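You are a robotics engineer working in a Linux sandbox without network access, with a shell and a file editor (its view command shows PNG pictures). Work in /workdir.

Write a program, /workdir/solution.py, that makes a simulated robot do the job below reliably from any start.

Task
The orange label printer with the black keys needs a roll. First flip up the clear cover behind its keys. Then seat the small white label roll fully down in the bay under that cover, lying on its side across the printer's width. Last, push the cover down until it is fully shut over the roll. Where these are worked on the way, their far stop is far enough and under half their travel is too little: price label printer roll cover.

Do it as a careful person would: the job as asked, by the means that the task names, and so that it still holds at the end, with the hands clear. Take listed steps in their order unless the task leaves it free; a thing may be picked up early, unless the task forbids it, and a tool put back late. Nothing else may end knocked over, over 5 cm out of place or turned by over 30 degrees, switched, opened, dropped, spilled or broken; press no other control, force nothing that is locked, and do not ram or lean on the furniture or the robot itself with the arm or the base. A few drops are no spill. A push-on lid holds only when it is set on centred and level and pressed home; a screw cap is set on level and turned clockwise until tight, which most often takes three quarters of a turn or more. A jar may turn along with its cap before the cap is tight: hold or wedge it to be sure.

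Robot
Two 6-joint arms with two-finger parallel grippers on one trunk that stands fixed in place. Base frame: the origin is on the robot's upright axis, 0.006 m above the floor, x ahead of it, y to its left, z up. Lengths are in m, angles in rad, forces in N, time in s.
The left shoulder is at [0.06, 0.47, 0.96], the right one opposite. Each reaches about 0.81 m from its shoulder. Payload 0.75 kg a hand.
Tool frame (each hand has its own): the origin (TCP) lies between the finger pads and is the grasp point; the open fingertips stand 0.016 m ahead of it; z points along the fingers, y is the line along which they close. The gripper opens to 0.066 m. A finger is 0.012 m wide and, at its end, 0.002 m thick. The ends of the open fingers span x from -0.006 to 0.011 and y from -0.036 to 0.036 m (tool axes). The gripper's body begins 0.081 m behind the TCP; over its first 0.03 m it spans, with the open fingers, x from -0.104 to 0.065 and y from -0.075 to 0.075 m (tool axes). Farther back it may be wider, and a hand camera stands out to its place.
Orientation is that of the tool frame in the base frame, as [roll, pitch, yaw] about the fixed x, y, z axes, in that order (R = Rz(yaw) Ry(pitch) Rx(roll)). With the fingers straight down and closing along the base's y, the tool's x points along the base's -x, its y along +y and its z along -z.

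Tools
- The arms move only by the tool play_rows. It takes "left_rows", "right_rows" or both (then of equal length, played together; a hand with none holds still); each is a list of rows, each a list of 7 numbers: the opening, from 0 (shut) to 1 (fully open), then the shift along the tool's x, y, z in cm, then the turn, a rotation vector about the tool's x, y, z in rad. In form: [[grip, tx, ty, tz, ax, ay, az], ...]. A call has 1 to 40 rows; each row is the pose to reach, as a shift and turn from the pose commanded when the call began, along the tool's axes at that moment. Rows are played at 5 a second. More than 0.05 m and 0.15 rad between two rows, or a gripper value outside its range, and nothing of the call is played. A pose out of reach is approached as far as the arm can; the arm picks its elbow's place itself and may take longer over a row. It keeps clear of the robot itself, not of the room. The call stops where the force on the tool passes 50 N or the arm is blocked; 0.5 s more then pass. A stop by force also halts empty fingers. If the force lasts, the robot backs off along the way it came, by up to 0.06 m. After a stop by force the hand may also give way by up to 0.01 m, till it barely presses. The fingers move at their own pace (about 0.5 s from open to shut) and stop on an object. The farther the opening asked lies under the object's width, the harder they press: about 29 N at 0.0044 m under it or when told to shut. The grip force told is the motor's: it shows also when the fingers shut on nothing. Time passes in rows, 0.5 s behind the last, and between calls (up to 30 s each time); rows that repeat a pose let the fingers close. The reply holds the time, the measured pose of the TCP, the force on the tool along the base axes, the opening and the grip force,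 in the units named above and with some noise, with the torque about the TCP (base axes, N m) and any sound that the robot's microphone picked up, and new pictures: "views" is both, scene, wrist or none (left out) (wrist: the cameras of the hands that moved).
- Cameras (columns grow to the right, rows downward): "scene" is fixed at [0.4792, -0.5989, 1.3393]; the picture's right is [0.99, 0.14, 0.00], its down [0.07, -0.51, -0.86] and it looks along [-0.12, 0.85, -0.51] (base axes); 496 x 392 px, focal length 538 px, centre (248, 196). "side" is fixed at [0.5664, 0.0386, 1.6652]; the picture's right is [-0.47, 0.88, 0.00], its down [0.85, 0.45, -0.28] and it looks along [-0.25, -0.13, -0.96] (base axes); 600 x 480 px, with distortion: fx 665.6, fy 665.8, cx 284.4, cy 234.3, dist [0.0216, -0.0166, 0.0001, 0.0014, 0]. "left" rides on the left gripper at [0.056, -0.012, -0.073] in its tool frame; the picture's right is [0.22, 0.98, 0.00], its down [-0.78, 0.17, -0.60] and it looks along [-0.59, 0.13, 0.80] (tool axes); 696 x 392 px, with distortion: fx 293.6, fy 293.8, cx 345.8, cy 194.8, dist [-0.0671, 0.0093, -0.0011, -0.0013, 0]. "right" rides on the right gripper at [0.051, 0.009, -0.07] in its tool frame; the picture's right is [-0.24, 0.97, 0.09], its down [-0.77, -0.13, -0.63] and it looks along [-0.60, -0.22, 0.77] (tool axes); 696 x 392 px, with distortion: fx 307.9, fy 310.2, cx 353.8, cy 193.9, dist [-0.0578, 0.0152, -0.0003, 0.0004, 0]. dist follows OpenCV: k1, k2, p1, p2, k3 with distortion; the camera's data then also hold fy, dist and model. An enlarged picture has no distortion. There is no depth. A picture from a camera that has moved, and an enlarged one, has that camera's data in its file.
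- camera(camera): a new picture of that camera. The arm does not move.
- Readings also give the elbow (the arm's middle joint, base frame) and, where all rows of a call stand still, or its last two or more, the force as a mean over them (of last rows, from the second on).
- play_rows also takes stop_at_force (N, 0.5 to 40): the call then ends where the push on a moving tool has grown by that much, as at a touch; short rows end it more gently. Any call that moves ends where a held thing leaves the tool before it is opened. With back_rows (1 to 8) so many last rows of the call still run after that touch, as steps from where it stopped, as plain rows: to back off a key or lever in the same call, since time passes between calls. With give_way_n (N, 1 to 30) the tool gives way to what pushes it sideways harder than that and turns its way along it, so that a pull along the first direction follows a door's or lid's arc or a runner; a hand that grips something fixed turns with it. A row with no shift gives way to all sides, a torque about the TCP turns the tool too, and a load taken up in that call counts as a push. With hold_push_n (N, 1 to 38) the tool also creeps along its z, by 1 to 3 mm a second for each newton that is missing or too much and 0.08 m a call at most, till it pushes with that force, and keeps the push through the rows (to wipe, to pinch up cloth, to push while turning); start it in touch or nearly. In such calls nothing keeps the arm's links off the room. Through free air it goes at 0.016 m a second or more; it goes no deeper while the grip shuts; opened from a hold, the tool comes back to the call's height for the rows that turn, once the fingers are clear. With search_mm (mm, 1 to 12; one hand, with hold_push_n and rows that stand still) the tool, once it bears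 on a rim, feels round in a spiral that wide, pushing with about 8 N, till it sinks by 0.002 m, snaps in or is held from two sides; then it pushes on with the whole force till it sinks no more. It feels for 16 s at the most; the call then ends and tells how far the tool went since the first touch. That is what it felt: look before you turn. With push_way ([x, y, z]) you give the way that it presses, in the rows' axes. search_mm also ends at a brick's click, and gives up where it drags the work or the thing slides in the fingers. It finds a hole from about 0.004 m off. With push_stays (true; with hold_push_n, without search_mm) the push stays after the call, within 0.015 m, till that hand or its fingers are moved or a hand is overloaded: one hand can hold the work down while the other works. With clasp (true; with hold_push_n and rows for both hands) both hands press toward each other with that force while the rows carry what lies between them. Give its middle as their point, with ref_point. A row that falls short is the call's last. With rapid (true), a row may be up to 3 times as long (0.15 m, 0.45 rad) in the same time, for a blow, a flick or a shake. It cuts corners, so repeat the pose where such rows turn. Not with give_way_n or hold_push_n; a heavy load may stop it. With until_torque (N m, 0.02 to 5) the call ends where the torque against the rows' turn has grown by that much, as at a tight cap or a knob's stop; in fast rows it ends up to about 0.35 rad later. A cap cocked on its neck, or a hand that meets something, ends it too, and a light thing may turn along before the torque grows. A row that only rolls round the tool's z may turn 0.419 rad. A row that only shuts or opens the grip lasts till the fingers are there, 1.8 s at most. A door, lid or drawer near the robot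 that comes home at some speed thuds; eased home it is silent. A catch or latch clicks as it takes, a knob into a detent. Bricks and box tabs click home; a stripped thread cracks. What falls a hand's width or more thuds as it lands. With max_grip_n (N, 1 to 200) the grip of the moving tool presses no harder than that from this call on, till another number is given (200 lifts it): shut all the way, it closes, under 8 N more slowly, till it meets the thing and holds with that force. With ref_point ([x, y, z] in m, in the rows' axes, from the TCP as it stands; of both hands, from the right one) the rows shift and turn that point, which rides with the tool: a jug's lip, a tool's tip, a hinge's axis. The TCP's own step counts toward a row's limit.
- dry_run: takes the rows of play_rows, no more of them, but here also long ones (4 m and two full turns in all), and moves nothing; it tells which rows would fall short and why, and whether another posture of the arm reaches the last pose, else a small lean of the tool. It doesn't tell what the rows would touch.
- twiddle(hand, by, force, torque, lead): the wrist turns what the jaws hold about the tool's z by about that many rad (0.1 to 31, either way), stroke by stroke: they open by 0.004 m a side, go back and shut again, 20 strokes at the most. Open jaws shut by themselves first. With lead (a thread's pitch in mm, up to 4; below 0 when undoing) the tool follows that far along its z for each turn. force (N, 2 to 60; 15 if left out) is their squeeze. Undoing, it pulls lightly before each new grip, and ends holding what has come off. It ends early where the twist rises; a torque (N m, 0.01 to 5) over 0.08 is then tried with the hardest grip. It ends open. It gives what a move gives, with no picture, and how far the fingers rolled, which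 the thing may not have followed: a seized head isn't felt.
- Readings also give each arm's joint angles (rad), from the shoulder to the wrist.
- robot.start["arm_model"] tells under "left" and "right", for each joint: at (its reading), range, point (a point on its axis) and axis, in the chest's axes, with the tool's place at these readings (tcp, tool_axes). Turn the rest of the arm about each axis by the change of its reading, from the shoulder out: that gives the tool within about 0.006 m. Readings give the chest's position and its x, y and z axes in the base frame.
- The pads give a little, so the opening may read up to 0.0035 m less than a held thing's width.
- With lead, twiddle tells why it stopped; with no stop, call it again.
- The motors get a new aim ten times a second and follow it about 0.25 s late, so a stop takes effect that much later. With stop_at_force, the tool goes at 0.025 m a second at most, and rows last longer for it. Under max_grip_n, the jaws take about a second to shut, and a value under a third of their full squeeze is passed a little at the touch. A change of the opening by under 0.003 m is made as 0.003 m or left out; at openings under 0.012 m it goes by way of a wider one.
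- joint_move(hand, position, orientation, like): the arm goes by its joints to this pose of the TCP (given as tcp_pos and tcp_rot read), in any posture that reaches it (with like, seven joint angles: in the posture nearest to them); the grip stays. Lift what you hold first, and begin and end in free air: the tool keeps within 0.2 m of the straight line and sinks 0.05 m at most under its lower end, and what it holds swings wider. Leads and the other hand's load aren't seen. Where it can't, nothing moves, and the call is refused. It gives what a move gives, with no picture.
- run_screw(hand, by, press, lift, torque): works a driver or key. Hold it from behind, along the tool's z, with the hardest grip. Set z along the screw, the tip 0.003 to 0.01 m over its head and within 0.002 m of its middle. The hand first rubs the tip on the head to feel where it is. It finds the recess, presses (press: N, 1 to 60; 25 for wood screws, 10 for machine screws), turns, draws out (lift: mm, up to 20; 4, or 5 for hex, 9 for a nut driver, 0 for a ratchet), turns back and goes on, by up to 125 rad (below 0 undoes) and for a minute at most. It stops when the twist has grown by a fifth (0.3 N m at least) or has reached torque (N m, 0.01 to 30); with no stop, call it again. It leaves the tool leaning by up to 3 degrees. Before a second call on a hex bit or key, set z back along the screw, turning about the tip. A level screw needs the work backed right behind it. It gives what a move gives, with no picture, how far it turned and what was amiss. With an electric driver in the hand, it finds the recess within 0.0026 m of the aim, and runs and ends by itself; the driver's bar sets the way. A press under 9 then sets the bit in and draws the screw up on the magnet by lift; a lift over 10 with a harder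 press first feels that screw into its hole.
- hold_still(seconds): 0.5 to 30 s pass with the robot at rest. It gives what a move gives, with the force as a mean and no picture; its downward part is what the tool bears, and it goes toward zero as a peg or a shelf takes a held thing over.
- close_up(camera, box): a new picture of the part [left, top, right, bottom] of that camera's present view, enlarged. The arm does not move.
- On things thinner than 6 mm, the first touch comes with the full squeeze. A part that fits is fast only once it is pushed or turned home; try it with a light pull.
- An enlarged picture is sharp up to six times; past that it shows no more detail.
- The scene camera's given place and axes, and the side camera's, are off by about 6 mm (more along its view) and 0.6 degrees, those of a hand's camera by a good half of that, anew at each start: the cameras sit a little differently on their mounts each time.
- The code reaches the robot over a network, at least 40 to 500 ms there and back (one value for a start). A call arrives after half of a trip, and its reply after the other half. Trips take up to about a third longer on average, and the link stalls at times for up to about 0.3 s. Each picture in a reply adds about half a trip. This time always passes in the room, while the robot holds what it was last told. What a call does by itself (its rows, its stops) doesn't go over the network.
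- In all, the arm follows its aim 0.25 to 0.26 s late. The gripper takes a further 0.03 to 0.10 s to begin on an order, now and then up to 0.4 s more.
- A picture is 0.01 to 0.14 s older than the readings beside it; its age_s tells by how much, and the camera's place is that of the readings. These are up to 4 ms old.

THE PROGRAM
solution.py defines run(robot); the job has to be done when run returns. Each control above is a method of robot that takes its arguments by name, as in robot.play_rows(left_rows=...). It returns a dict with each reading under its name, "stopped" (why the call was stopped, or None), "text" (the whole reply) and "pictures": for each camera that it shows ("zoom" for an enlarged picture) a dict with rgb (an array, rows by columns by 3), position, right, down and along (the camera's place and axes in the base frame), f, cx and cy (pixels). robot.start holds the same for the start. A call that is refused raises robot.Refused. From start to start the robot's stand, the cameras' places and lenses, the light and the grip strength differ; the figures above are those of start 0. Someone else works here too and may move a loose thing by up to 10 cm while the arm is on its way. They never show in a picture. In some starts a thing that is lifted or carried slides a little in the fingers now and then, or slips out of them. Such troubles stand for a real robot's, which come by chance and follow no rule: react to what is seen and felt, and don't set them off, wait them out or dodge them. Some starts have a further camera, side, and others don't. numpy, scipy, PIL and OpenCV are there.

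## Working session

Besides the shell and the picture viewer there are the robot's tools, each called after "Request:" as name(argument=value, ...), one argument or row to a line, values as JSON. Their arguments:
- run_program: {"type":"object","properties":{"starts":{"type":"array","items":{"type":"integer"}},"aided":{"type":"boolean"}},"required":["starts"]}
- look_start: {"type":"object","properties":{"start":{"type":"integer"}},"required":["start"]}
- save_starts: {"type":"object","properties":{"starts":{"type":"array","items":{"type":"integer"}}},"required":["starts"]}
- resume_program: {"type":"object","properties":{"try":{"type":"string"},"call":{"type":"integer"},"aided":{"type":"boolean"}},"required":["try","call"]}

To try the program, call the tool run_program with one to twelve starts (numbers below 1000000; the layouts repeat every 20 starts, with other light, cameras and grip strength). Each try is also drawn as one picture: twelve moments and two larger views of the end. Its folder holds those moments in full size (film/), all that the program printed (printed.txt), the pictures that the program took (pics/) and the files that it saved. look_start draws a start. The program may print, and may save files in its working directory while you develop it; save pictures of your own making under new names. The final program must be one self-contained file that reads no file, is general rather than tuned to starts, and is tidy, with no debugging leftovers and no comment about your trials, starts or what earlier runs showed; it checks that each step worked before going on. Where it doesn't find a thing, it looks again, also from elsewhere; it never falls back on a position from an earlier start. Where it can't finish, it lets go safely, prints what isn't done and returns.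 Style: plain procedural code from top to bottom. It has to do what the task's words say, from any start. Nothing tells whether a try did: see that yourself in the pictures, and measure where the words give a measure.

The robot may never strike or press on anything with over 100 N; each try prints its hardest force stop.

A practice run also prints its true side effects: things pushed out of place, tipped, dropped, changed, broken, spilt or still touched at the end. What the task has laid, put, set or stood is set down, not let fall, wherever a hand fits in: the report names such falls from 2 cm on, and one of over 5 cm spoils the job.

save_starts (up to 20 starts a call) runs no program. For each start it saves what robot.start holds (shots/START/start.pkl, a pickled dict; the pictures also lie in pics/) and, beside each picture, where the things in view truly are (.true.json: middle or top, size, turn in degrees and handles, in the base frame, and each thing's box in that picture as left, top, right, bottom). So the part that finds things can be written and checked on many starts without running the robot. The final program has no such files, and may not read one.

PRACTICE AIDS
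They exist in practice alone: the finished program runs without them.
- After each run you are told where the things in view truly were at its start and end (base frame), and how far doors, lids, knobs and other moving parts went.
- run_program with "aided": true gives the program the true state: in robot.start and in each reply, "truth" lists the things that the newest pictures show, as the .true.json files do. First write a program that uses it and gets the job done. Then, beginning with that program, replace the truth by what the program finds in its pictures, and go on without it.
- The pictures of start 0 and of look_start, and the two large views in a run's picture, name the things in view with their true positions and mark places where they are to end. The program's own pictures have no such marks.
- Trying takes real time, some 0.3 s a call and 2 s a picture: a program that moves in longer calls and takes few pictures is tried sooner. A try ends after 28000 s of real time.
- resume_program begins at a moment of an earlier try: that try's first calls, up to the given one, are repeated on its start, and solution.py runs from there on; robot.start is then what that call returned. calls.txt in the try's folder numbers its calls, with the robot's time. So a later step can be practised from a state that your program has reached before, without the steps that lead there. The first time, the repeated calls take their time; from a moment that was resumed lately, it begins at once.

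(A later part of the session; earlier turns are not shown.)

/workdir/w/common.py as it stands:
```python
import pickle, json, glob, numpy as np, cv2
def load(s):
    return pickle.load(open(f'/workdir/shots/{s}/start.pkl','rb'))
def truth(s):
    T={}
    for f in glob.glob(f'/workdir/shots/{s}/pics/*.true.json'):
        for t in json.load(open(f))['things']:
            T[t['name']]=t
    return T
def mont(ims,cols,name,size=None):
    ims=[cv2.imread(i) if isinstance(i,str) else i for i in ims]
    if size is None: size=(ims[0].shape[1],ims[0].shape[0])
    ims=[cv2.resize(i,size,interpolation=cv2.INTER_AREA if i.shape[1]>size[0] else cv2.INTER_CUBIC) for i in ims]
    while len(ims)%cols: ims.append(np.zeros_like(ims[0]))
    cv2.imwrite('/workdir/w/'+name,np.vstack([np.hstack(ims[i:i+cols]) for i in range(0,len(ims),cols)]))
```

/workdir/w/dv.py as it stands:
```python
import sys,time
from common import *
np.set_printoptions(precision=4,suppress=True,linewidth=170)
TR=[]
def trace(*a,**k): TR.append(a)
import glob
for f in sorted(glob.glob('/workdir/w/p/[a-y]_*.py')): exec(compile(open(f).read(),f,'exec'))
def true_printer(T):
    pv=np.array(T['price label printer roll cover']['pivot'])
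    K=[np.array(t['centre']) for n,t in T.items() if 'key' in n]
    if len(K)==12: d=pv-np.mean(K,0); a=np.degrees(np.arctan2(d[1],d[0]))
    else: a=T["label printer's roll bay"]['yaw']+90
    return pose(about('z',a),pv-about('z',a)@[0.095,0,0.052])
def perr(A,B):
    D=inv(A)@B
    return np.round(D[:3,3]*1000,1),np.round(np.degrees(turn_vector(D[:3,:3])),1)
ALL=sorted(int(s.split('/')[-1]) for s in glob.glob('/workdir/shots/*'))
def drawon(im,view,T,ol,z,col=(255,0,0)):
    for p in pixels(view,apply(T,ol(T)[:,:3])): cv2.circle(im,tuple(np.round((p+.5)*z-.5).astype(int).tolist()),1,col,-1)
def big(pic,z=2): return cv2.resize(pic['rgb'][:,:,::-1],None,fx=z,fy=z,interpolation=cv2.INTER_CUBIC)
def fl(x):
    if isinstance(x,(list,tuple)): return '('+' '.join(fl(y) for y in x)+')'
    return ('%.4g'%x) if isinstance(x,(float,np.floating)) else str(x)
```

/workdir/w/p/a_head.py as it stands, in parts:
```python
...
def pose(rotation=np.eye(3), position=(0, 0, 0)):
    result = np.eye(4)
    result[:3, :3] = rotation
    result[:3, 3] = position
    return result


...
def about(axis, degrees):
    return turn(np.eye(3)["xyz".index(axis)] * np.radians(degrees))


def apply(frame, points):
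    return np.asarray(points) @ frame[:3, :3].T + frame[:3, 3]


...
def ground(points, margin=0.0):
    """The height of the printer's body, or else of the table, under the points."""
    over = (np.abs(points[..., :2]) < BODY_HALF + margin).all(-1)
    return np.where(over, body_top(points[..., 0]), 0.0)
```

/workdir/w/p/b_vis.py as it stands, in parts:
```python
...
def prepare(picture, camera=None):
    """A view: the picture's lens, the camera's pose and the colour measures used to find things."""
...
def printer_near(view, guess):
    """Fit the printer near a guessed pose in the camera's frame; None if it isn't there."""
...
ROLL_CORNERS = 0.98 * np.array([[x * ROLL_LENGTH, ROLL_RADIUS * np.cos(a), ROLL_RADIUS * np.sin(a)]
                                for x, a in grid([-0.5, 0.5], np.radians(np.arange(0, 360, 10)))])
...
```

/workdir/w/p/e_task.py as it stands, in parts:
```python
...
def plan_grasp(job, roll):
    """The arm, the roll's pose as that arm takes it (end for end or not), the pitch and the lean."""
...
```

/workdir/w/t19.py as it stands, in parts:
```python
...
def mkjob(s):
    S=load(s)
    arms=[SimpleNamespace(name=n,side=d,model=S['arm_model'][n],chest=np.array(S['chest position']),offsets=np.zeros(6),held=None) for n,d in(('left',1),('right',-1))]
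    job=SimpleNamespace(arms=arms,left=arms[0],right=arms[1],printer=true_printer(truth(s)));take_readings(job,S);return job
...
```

```bash
cd /workdir && for r in 017_start753 015_start204 017_start732; do echo $r; awk '/lean/{p=1} p{print} /rolls/{if(p) exit}' runs/$r/out.txt | cut -c1-150; done
```

```text
017_start753
 58 lean 20 1.519
 59 approac/m l (39 109 98) err (1 1 0) --++-- (-1 -47 1 7 -7 -9) F (14 -16 -3) 0.0254
 60   sight l 97 0.85 e (-2.6 -0.1 0.3) (-1.2 -0.1 -0.2) MOVED 13 (-24 1 -3 46 6 -45) (393 -78 797) 3.7
 61 approac/m l (49 14 77) err (-0.7 2 -3.9) ++--++ (2 -5 -17 -1 -1 1) F (-14 19 -1) 0.0254
 62   sight l 87 0.98 e (0.5 -0.3 -1.4) (0.4 0.1 0.2)  2 (-24 2 -2 45 7 -45) (392 -77 797) 3.5
 63   roll 0.93 (0 0.1 0) (47.6 16.1 82.2) (15.7 -15.1 -89.1)
 63   held (0.2 0 10.3) (-0.838 0.001 0.545) 0.0254
 64 settle/m l (59 -2 62) err (1 0.4 -1.2) ++--++ (4 -9 -9 -5 -7 4) F (-14 22 0) 0.0254
 66 grip left 0.033 0.0335
 67 seat_ro/m l (50 19 92) err (0 -1.4 -2.6) --++-- (-3 -55 9 6 -8 -6) F (14 -20 -4) 0.0385
 68 seat_ro/m l (10 22 136) err (-0.1 1.1 1.4) +-+-++ (4 -48 3 -1 -7 1) F (13 -20 -3) 0.0385
 69 approac/m l (-82 160 203) err (-2 0.1 2.8) +-+-++ (1 -33 -12 -4 13 3) F (10 -16 2) 0.066
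 70   sight l 347 0.96 e (6.5 -2.1 0.7) (0 -0.1 -0.7) MOVED 0 (-24 2 -3 44 7 -45) (386 -75 797) 4.2
 70 rolls ((1 (55 6 63) -90) (0.93 (55 6 63) -90) (0.45 (95 -49 13) -89))
015_start204
 58 lean 20 1.333
 59 approac/m l (37 110 97) err (-1.2 1 -1.5) --++-- (-1 -40 4 9 -8 -8) F (13 -11 -4) 0.0254
 60       true ((88.3 (0.508 0.008 0.845)) (0.438 0.113 0.898))
 60   sight l 148 0.69 e (-1.6 -1.7 -0.1) (0.5 -0.1 -0.1)  3 (30 15 -12 -82 -17 79) (417 1 792) 4.1
 61 approac/m l (51 15 80) err (0.6 2 -1.5) ++--++ (5 -5 -10 -1 -10 6) F (-14 14 0) 0.0254
 62       true ((88.3 (0.508 0.008 0.845)) (0.461 0.021 0.881))
 62   sight l 153 0.92 e (0.4 0.3 1.3) (-0.2 -0.1 0.4)  2 (29 13 -12 -82 -18 80) (417 1 792) 4
 63   roll 0.9 (0 -0.2 -0.1) (48.9 16.4 87.7) (15.6 -15.5 -89.2)
 63   held (-1.3 0 10.6) (-0.848 -0.001 0.53) 0.0254
 64 settle/m l (58 0 62) err (0 0.7 -1.5) ++---+ (6 -8 -9 -10 -16 12) F (-14 14 1) 0.0254
 65       true ((88.3 (0.508 0.008 0.845)) (0.469 0.006 0.863))
 66 grip left 0.033 0.0333
 67 seat_ro/m l (47 23 91) err (-1.2 -0.3 -3.2) --+++- (-3 -44 2 8 1 -4) F (14 -14 -4) 0.0383
 68 seat_ro/m l (7 22 134) err (-0.9 -0.7 -0.4) +-+-++ (2 -44 4 2 0 3) F (13 -13 -2) 0.0383
 69 approac/m l (-81 161 203) err (-1 1.4 3.1) +-+-++ (3 -31 -3 -1 2 3) F (8 -8 -1) 0.066
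 70       true ((88.5 (0.503 0.011 0.845)) (0.462 0.015 0.857))
 70   sight l 331 0.96 e (5.6 -1.1 -1.8) (0 0.2 -0.9) MOVED 1 (29 12 -9 -81 -18 80) (411 3 792) 5
 70 rolls ((1 (53 7 64) -92) (1 (53 7 64) -92) (0.48 (137 -264 14) 10))
017_start732
 57 lean 30 2.267
 58 approac/m l (38 108 99) err (-0.1 1.3 -2.7) --++-- (-1 -47 1 5 -3 -7) F (14 -10 -5) 0.0255
 59   sight l 141 0.8 e (-0.6 -0.3 0.1) (0 0 -0.2)  0 (-2 7 -2 -13 5 -15) (433 -74 804) -5.7
 60 approac/m l (51 12 82) err (0.9 1 -2.6) ++---+ (4 -12 -7 6 -6 -2) F (-14 14 1) 0.0255
 61   sight l 125 0.77 e (0.8 0.7 -0.1) (0.1 0.1 0)  0 (-4 7 -1 -13 6 -15) (432 -74 804) -5.7
 62   roll 1 (0.1 -0.4 -0.2) (49.7 15.4 86.3) (23.5 -23.6 -88.2)
 62   held (1 0 11.5) (-0.735 -0.002 0.678) 0.0255
 63 settle/m l (59 -2 66) err (0.5 0.8 -0.5) ++--0+ (6 -11 -8 -10 -9 16) F (-15 16 2) 0.0255
 65 grip left 0.033 0.0325
 66 seat_ro/m l (43 26 88) err (-0.9 0.3 -3.8) --++-- (0 -51 0 -8 -9 11) F (16 -16 -5) 0.0374
 67 seat_ro/m l (4 25 133) err (-0.5 -0.8 0.8) +-+--+ (3 -49 4 4 -11 2) F (14 -14 -4) 0.0374
 68 approac/m l (-81 161 203) err (-1.5 0.6 3.2) +---++ (2 -41 -10 -3 -1 2) F (1 -1 -8) 0.0655
 69   sight l 334 0.96 e (0.2 -1.8 0.2) (0 0.1 -0.5)  2 (-3 8 -1 -12 3 -17) (432 -73 804) -5.6
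 69 rolls ((1 (55 4 64) -90) (1 (55 4 64) -90) (0.47 (96 -53 13) -89))
```

```bash
cd /workdir && cat w/sv.py | head -40; python w/sv.py 017_start753 60 62 65 70
```

```text
# show views: sv.py run [call numbers]
from dv import *
d=glob.glob(f'/workdir/runs/{sys.argv[1]}*')[0];L=pickle.load(open(d+'/log.pkl','rb'))
N=[int(x) for x in sys.argv[2:]];ims=[]
for e in L:
    if e['name']=='camera' and (not N or e['n'] in N or (len(N)==2 and N[1]<0 and N[0]<=e['n']<=-N[1])):
        p=list(e['r']['pictures'].values())[0];v=prepare(p);im=big(p,2);w=e.get('view',{})
        if 'printer' in w: drawon(im,v,w['printer'],printer_outline,2)
        if 'roll' in w: drawon(im,v,w['printer']@w['roll'],roll_outline,2,(0,160,0))
        cv2.putText(im,f"{e['n']} {e['kw']['camera']}",(10,50),0,1.6,(0,255,255),3);ims.append(im)
c=1 if len(ims)==1 else 2 if len(ims)<5 else 3 if len(ims)<13 else 4
w={1:1200,2:800,3:600,4:480}[c];mont(ims,c,'a.png',(w,w*392//696))
```

View /workdir/w/a.png

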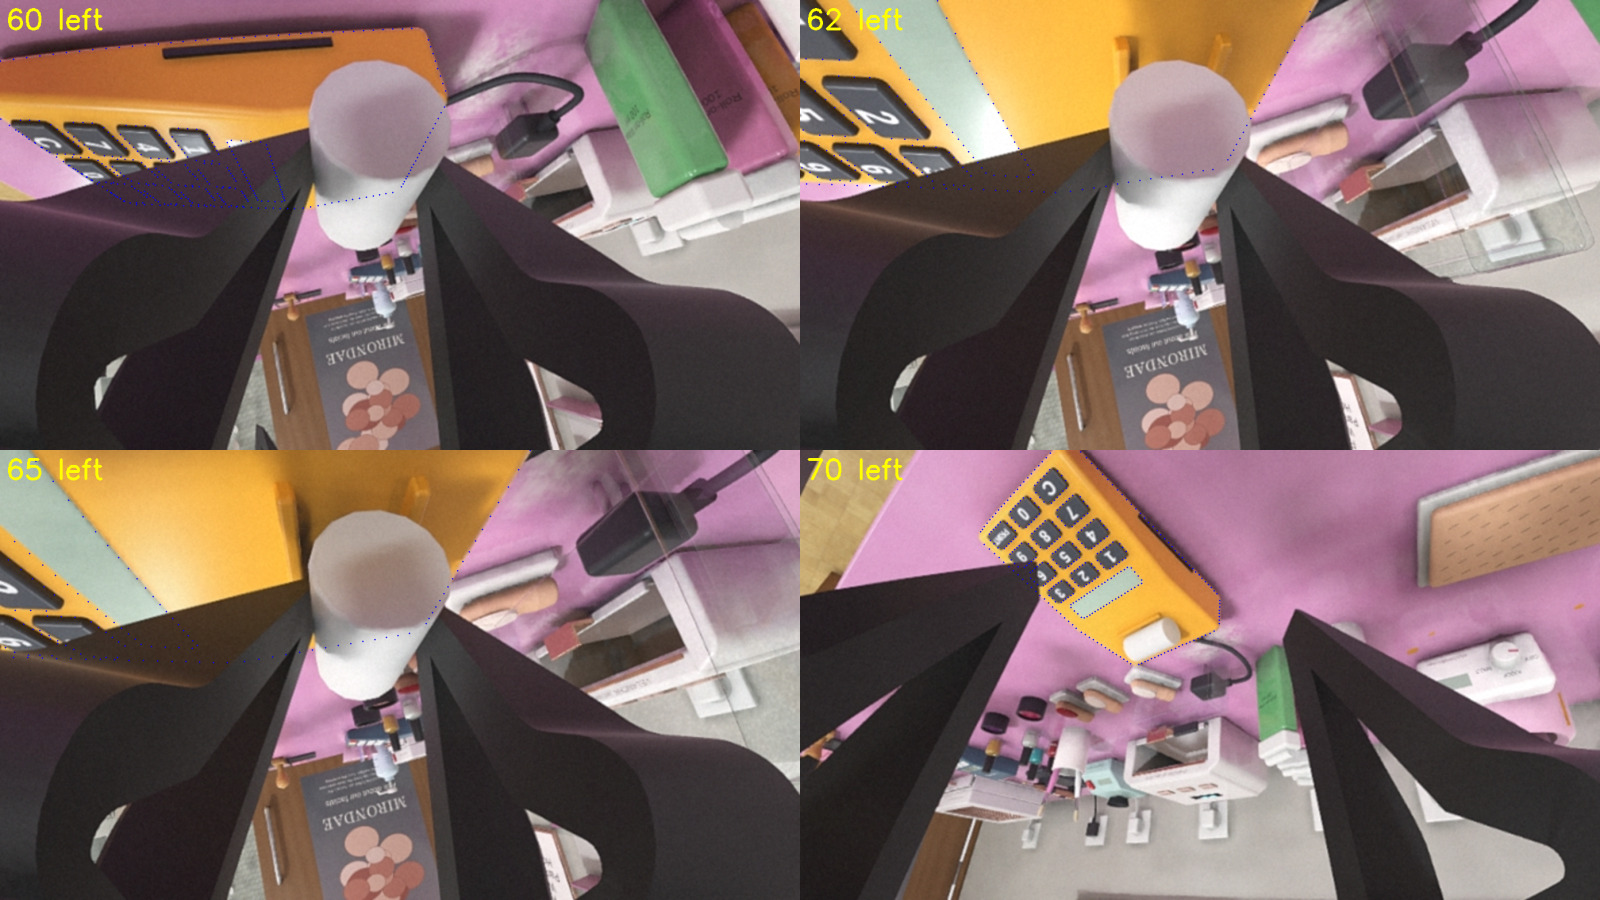

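```bash
cd /workdir && ls -la a.png w/a.png; cat w/dv.py
```

```text
-rw-r--r-- 1 agent agent 1986058 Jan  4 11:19 w/a.png
import sys,time
from common import *
np.set_printoptions(precision=4,suppress=True,linewidth=170)
TR=[]
def trace(*a,**k): TR.append(a)
import glob
for f in sorted(glob.glob('/workdir/w/p/[a-y]_*.py')): exec(compile(open(f).read(),f,'exec'))
def true_printer(T):
    pv=np.array(T['price label printer roll cover']['pivot'])
    K=[np.array(t['centre']) for n,t in T.items() if 'key' in n]
    if len(K)==12: d=pv-np.mean(K,0); a=np.degrees(np.arctan2(d[1],d[0]))
    else: a=T["label printer's roll bay"]['yaw']+90
    return pose(about('z',a),pv-about('z',a)@[0.095,0,0.052])
def perr(A,B):
    D=inv(A)@B
    return np.round(D[:3,3]*1000,1),np.round(np.degrees(turn_vector(D[:3,:3])),1)
ALL=sorted(int(s.split('/')[-1]) for s in glob.glob('/workdir/shots/*'))
def drawon(im,view,T,ol,z,col=(255,0,0)):
    for p in pixels(view,apply(T,ol(T)[:,:3])): cv2.circle(im,tuple(np.round((p+.5)*z-.5).astype(int).tolist()),1,col,-1)
def big(pic,z=2): return cv2.resize(pic['rgb'][:,:,::-1],None,fx=z,fy=z,interpolation=cv2.INTER_CUBIC)
def fl(x):
    if isinstance(x,(list,tuple)): return '('+' '.join(fl(y) for y in x)+')'
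    return ('%.4g'%x) if isinstance(x,(float,np.floating)) else str(x)ls: cannot access 'a.png': No such file or directory
```

```bash
cd /workdir/w && cat > t30.py <<'E'
# printer shift seen in every hand view against the believed pose
from dv import *
d=glob.glob(f'/workdir/runs/{sys.argv[1]}*')[0];L=pickle.load(open(d+'/log.pkl','rb'))
a,b=int(sys.argv[2]),int(sys.argv[3])
for e in L:
    if e['name']=='camera' and a<=e['n']<=b and 'view' in e:
        p=list(e['r']['pictures'].values())[0];v=prepare(p);w=e['view']
        f=printer_near(v,w['printer'])
        print(e['n'],e['kw']['camera'],f and (f.hits,round(f.share,2),perr(w['printer'],f.pose)))
E
python t30.py 017_start796 70 84; sed -n '/^ 70 tab/,$p' ../runs/017_start796/out.txt | cut -c1-140; python t30.py 016_start621 74 88; sed -n '/^ 74 tab/,$p' ../runs/016_start621/out.txt | cut -c1-140;  python t30.py 016_start600 12 33
```

```text
70 right (304, np.float64(0.78), (array([ 0., -0.,  0.]), array([ 0., -0., -0.])))
72 right (243, np.float64(0.93), (array([ 0.,  0., -0.]), array([-0.,  0.,  0.])))
75 right None
81 right (82, np.float64(0.82), (array([-5.8, -6.8,  0.5]), array([-0. ,  0. ,  0.3])))
84 right (340, np.float64(0.87), (array([-0. , -0. , -0.1]), array([-0.,  0., -0.])))
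 70 tab 88.2 0.78 0.85
 71 approac/m r (-20 -51 139) err (-0.3 -1 -1.3) ++---+ (1 -4 -16 2 -3 3) F (-11 -14 -2) 0.066
 72   sight r 242 0.95 e (-0.8 -0.2 -1.2) (0.1 0 0.1)  1 (-29 -13 11 73 2 -4) (438 -15 794) 2.2
 73 grip right 0 0
 74 push_co/m r (133 4 141) err (-0.7 -0.1 -2.1) -+++-- (-4 -5 -5 8 -2 -9) F (3 4 5) 0
 76    >> heard: click
 76 push_co/m r (27 4 88) err (2.5 0.3 2) +++--+ (3 -4 -3 8 7 -5) F (0 -1 4) 0
 77 push_co/p r (26 3 87) err (-0.8 -0.9 -0.7) 000000 (0 25 14 4 25 0) F (10 8 9) 0
 78 push_co/p r (23 1 88) err (-2.3 -2.1 0.4) 000000 (0 37 21 6 36 0) F (3 3 11) 0
 79 push_co/p r (20 -2 87) err (-3 -2.5 -0.1) 000000 (0 49 27 9 46 0) F (2 0 14) 0
 80 push_co/p r (17 -4 87) err (-2.4 -2.3 -0.3) 000000 (0 61 34 10 54 0) F (8 10 20) 0
 82 push_co/m r (16 -4 130) err (-1.5 -0.2 -6.3) 0--++- (0 -47 -13 -3 -2 5) F (-1 1 -9) 0
 83 approac/m r (-79 -160 205) err (1.2 -0.2 5.1) --+++- (-2 -35 0 1 3 -3) F (9 10 1) 0.066
 84   sight r 326 0.99 e (7.9 7.6 0.8) (0.1 0.2 -0.2) MOVED 1 (-29 -13 10 75 3 -4) (430 -22 794) 2.4
 84 tab 0 0.94 0.98
74 right (325, np.float64(0.83), (array([ 0., -0.,  0.]), array([-0., -0., -0.])))
76 right (185, np.float64(0.96), (array([ 0., -0.,  0.]), array([ 0., -0., -0.])))
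79 right None
85 right None
88 right (342, np.float64(0.88), (array([-0., -0., -0.]), array([-0.,  0.,  0.])))
 74 tab 89.8 0.97 1
 75 approac/m r (-20 -50 140) err (0.2 0 -0.4) ++---+ (2 -5 -8 -1 -12 6) F (-10 -12 -2) 0.0659
 76   sight r 182 0.97 e (-0.1 0.4 -0.5) (0.1 0.1 0)  0 (-16 -3 5 15 39 -33) (420 -46 804) 5.8
 77 grip right 0 0
 78 push_co/m r (137 4 141) err (0.9 -0.3 -1.4) -+++-- (-3 -7 -2 4 -5 -3) F (1 2 6) 0
 80 push_co/m r (30 4 90) err (5.7 -0.1 3.6) +++--+ (9 -8 9 1 0 4) F (9 9 10) 0
 81 push_co/p r (29 3 90) err (-0.5 -0.4 -0.1) 000000 (0 24 14 2 26 0) F (1 1 6) 0
 82 push_co/p r (29 3 89) err (-0.6 -0.6 -0.5) 000000 (0 35 20 3 38 0) F (8 10 10) 0
 83 push_co/p r (27 2 89) err (-1.2 -0.5 -0.5) 000000 (1 47 27 4 50 0) F (12 14 16) 0
 84    >> heard: click
 84 push_co/p r (23 0 87) err (-3.6 -2.4 -1.6) 000000 (1 59 34 4 61 0) F (6 8 18) 0
 86 push_co/m r (23 -1 129) err (-0.6 -0.8 -7.9) 0--++- (0 -46 -11 4 0 -4) F (1 1 -8) 0
 87 approac/m r (-79 -159 205) err (0.4 0.7 4.9) --+++- (-6 -33 1 8 6 -9) F (11 10 2) 0.0659
 88   sight r 320 1 e (4.2 4.5 0.4) (0 0.2 0.4) MOVED 0 (-16 -3 5 16 40 -33) (416 -50 804) 5.3
 88 tab 0 0.97 0.98
12 right (114, np.float64(0.61), (array([ 0., -0., -0.]), array([-0., -0., -0.])))
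15 left (311, np.float64(0.8), (array([-0.,  0., -0.]), array([0., 0., 0.])))
17 left (263, np.float64(0.71), (array([-0.,  0., -0.]), array([ 0.,  0., -0.])))
19 left (222, np.float64(0.67), (array([ 0.,  0., -0.]), array([ 0.,  0., -0.])))
23 right (64, np.float64(0.54), (array([ 0.8,  0.1, -0.3]), array([-0.1,  0.2,  0.1])))
25 right (70, np.float64(0.59), (array([ 6.7, -5.7,  0.3]), array([-0.6,  0.1, -0.5])))
27 right None
29 right None
33 right (374, np.float64(0.96), (array([ 0., -0., -0.]), array([-0., -0., -0.])))
```

```bash
cd /workdir/w && cat cl.py | head -60; cat t19.py; cat ed.py
```

```text
from dv import *
from scipy.spatial import cKDTree
def box(x,y,z,s=0.005):
    g=[np.linspace(a,b,max(2,int(abs(b-a)/s)+2)) for a,b in(x,y,z)];V=np.stack(np.meshgrid(*g,indexing='ij'),-1)
    m=np.ones(V.shape[:3],bool);m[1:-1,1:-1,1:-1]=False;return V[m]
def hand(op,side):
    o=[box((-.036,.028),(-.075,.075),(-.105,-.081)),box((-.032,.028),(-.03,.03),(-.23,-.1)),box((-.113,-.06),(-.024,.024),(-.143,-.105)),box((-.102,-.06),(-.024,.024),(-.105,-.088)),box((-.06,-.03),(-.012,.012),(-.135,-.105)),box((.03,.067),(side*.002,side*.028),(-.09,-.067))]
    for z in np.arange(.0175,-.081,-.003):
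        t=min(1,(.0175-z)/.0575)
        for s in(-1,1): o.append(box((-.0024-.026*t,.0064+.021*t),(s*op/2,s*(op/2+.002+.026*t)),(z,z),.003))
    return np.vstack(o)
def top(X):
    u,v=X[:,0],np.abs(X[:,1]);h=np.minimum(.05,.0467+.235*u)+0.003*((u<-.015)&(v<.047))
    return np.where((np.abs(u)<.095)&(v<.06),h,0)
def cover_pts(a):
    X=np.vstack([box((.024,.094),(-.05,.05),(.079,.082),.003),box((.024,.027),(-.05,.05),(.051,.082),.003)]+[box((.024,.094),(s*.047,s*.05),(.051,.082),.003) for s in(-1,1)]+[box((.013,.024),(-.015,.015),(.077,.082),.003)])
    return on_cover(a,X)
def mkjob(s):
    S=load(s)
    arms=[SimpleNamespace(name=n,side=sd,model=S["arm_model"][n],chest=np.array(S["chest position"]),offsets=np.zeros(6),held=None) for n,sd in(("left",1),("right",-1))]
    return SimpleNamespace(arms=arms,left=arms[0],right=arms[1],printer=true_printer(truth(s)))
from dv import *
def mkjob(s):
    S=load(s)
    arms=[SimpleNamespace(name=n,side=d,model=S['arm_model'][n],chest=np.array(S['chest position']),offsets=np.zeros(6),held=None) for n,d in(('left',1),('right',-1))]
    job=SimpleNamespace(arms=arms,left=arms[0],right=arms[1],printer=true_printer(truth(s)));take_readings(job,S);return job
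if __name__=='__main__':
  for s in range(20):
    job=mkjob(s);t=time.time();TR.clear()
    arm,roll,p,l=plan_grasp(job,pose(position=[.03,.141,.0135]))
    print(s,fl(TR[0]),fl(best_lean(job,arm,inv(grasp_pose(roll,p,l))@roll)),round(time.time()-t,1),end=' ')
    try: plan_grasp(job,pose(about('z',90),SEAT));print(fl(TR[1]))
    except Setback: print('no')
import glob
def rep(a,b,n=1):
    hit=[f for f in glob.glob('/workdir/w/p/*.py') if a in open(f).read()]
    assert len(hit)==1,(a,hit)
    s=open(hit[0]).read();assert n is None or s.count(a)==n,(a,s.count(a));open(hit[0],'w').write(s.replace(a,b))
def func(name,text):
    import re
    for f in glob.glob('/workdir/w/p/[a-y]*.py'):
        s=open(f).read();m=re.search(r'^def '+name+r'\(.*?(?=\n\n\n|\Z)',s,re.S|re.M)
        if m:
            e=m.end()+(0 if text else 3)
            open(f,'w').write(s[:m.start()]+text.strip('\n')+s[e:]+('\n' if m.end()==len(s) else ''));return
    raise KeyError(name)
```

```bash
cd /workdir/w && cp -r p p_v1 && cat > t31.py <<'E'
from t19 import *
rng=np.random.default_rng(0)
for rot in (20,90):
    bad=[];n=0;costs=[];t=time.time();right=0
    for s in range(20):
        job=mkjob(s)
        for k in range(6):
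            a=rng.uniform(0,6.283);r=rng.uniform(.03,.1);yaw=rng.uniform(-rot,rot)
            roll=pose(about('z',yaw),[.035+r*np.cos(a),.141+r*np.sin(a),.0135])
            if ground(apply(roll,ROLL_CORNERS),.001).max()>0: continue
            n+=1;TR.clear()
            try: pl=plan_grasp(job,roll);costs.append(TR[0][1]);right+=pl[0].side<0
            except Setback: bad.append((s,np.round(roll[:2,3]*1000).tolist(),round(yaw)))
    print(rot,n,len(bad),'right',right,np.percentile(costs,[50,80,90,97]),round((time.time()-t)/n,2),bad)
E
python t31.py
```

```text
20 105 4 right 0 [1.7778 3.3099 4.6522 6.6982] 0.16 [(5, [63.0, 84.0], -11), (8, [61.0, 88.0], 13), (9, [98.0, 82.0], 7), (17, [36.0, 80.0], 4)]
90 102 4 right 0 [1.8422 3.3099 4.6475 7.8816] 0.18 [(0, [66.0, 77.0], -4), (1, [87.0, 71.0], -20), (7, [103.0, 73.0], -43), (19, [24.0, 84.0], 0)]
```

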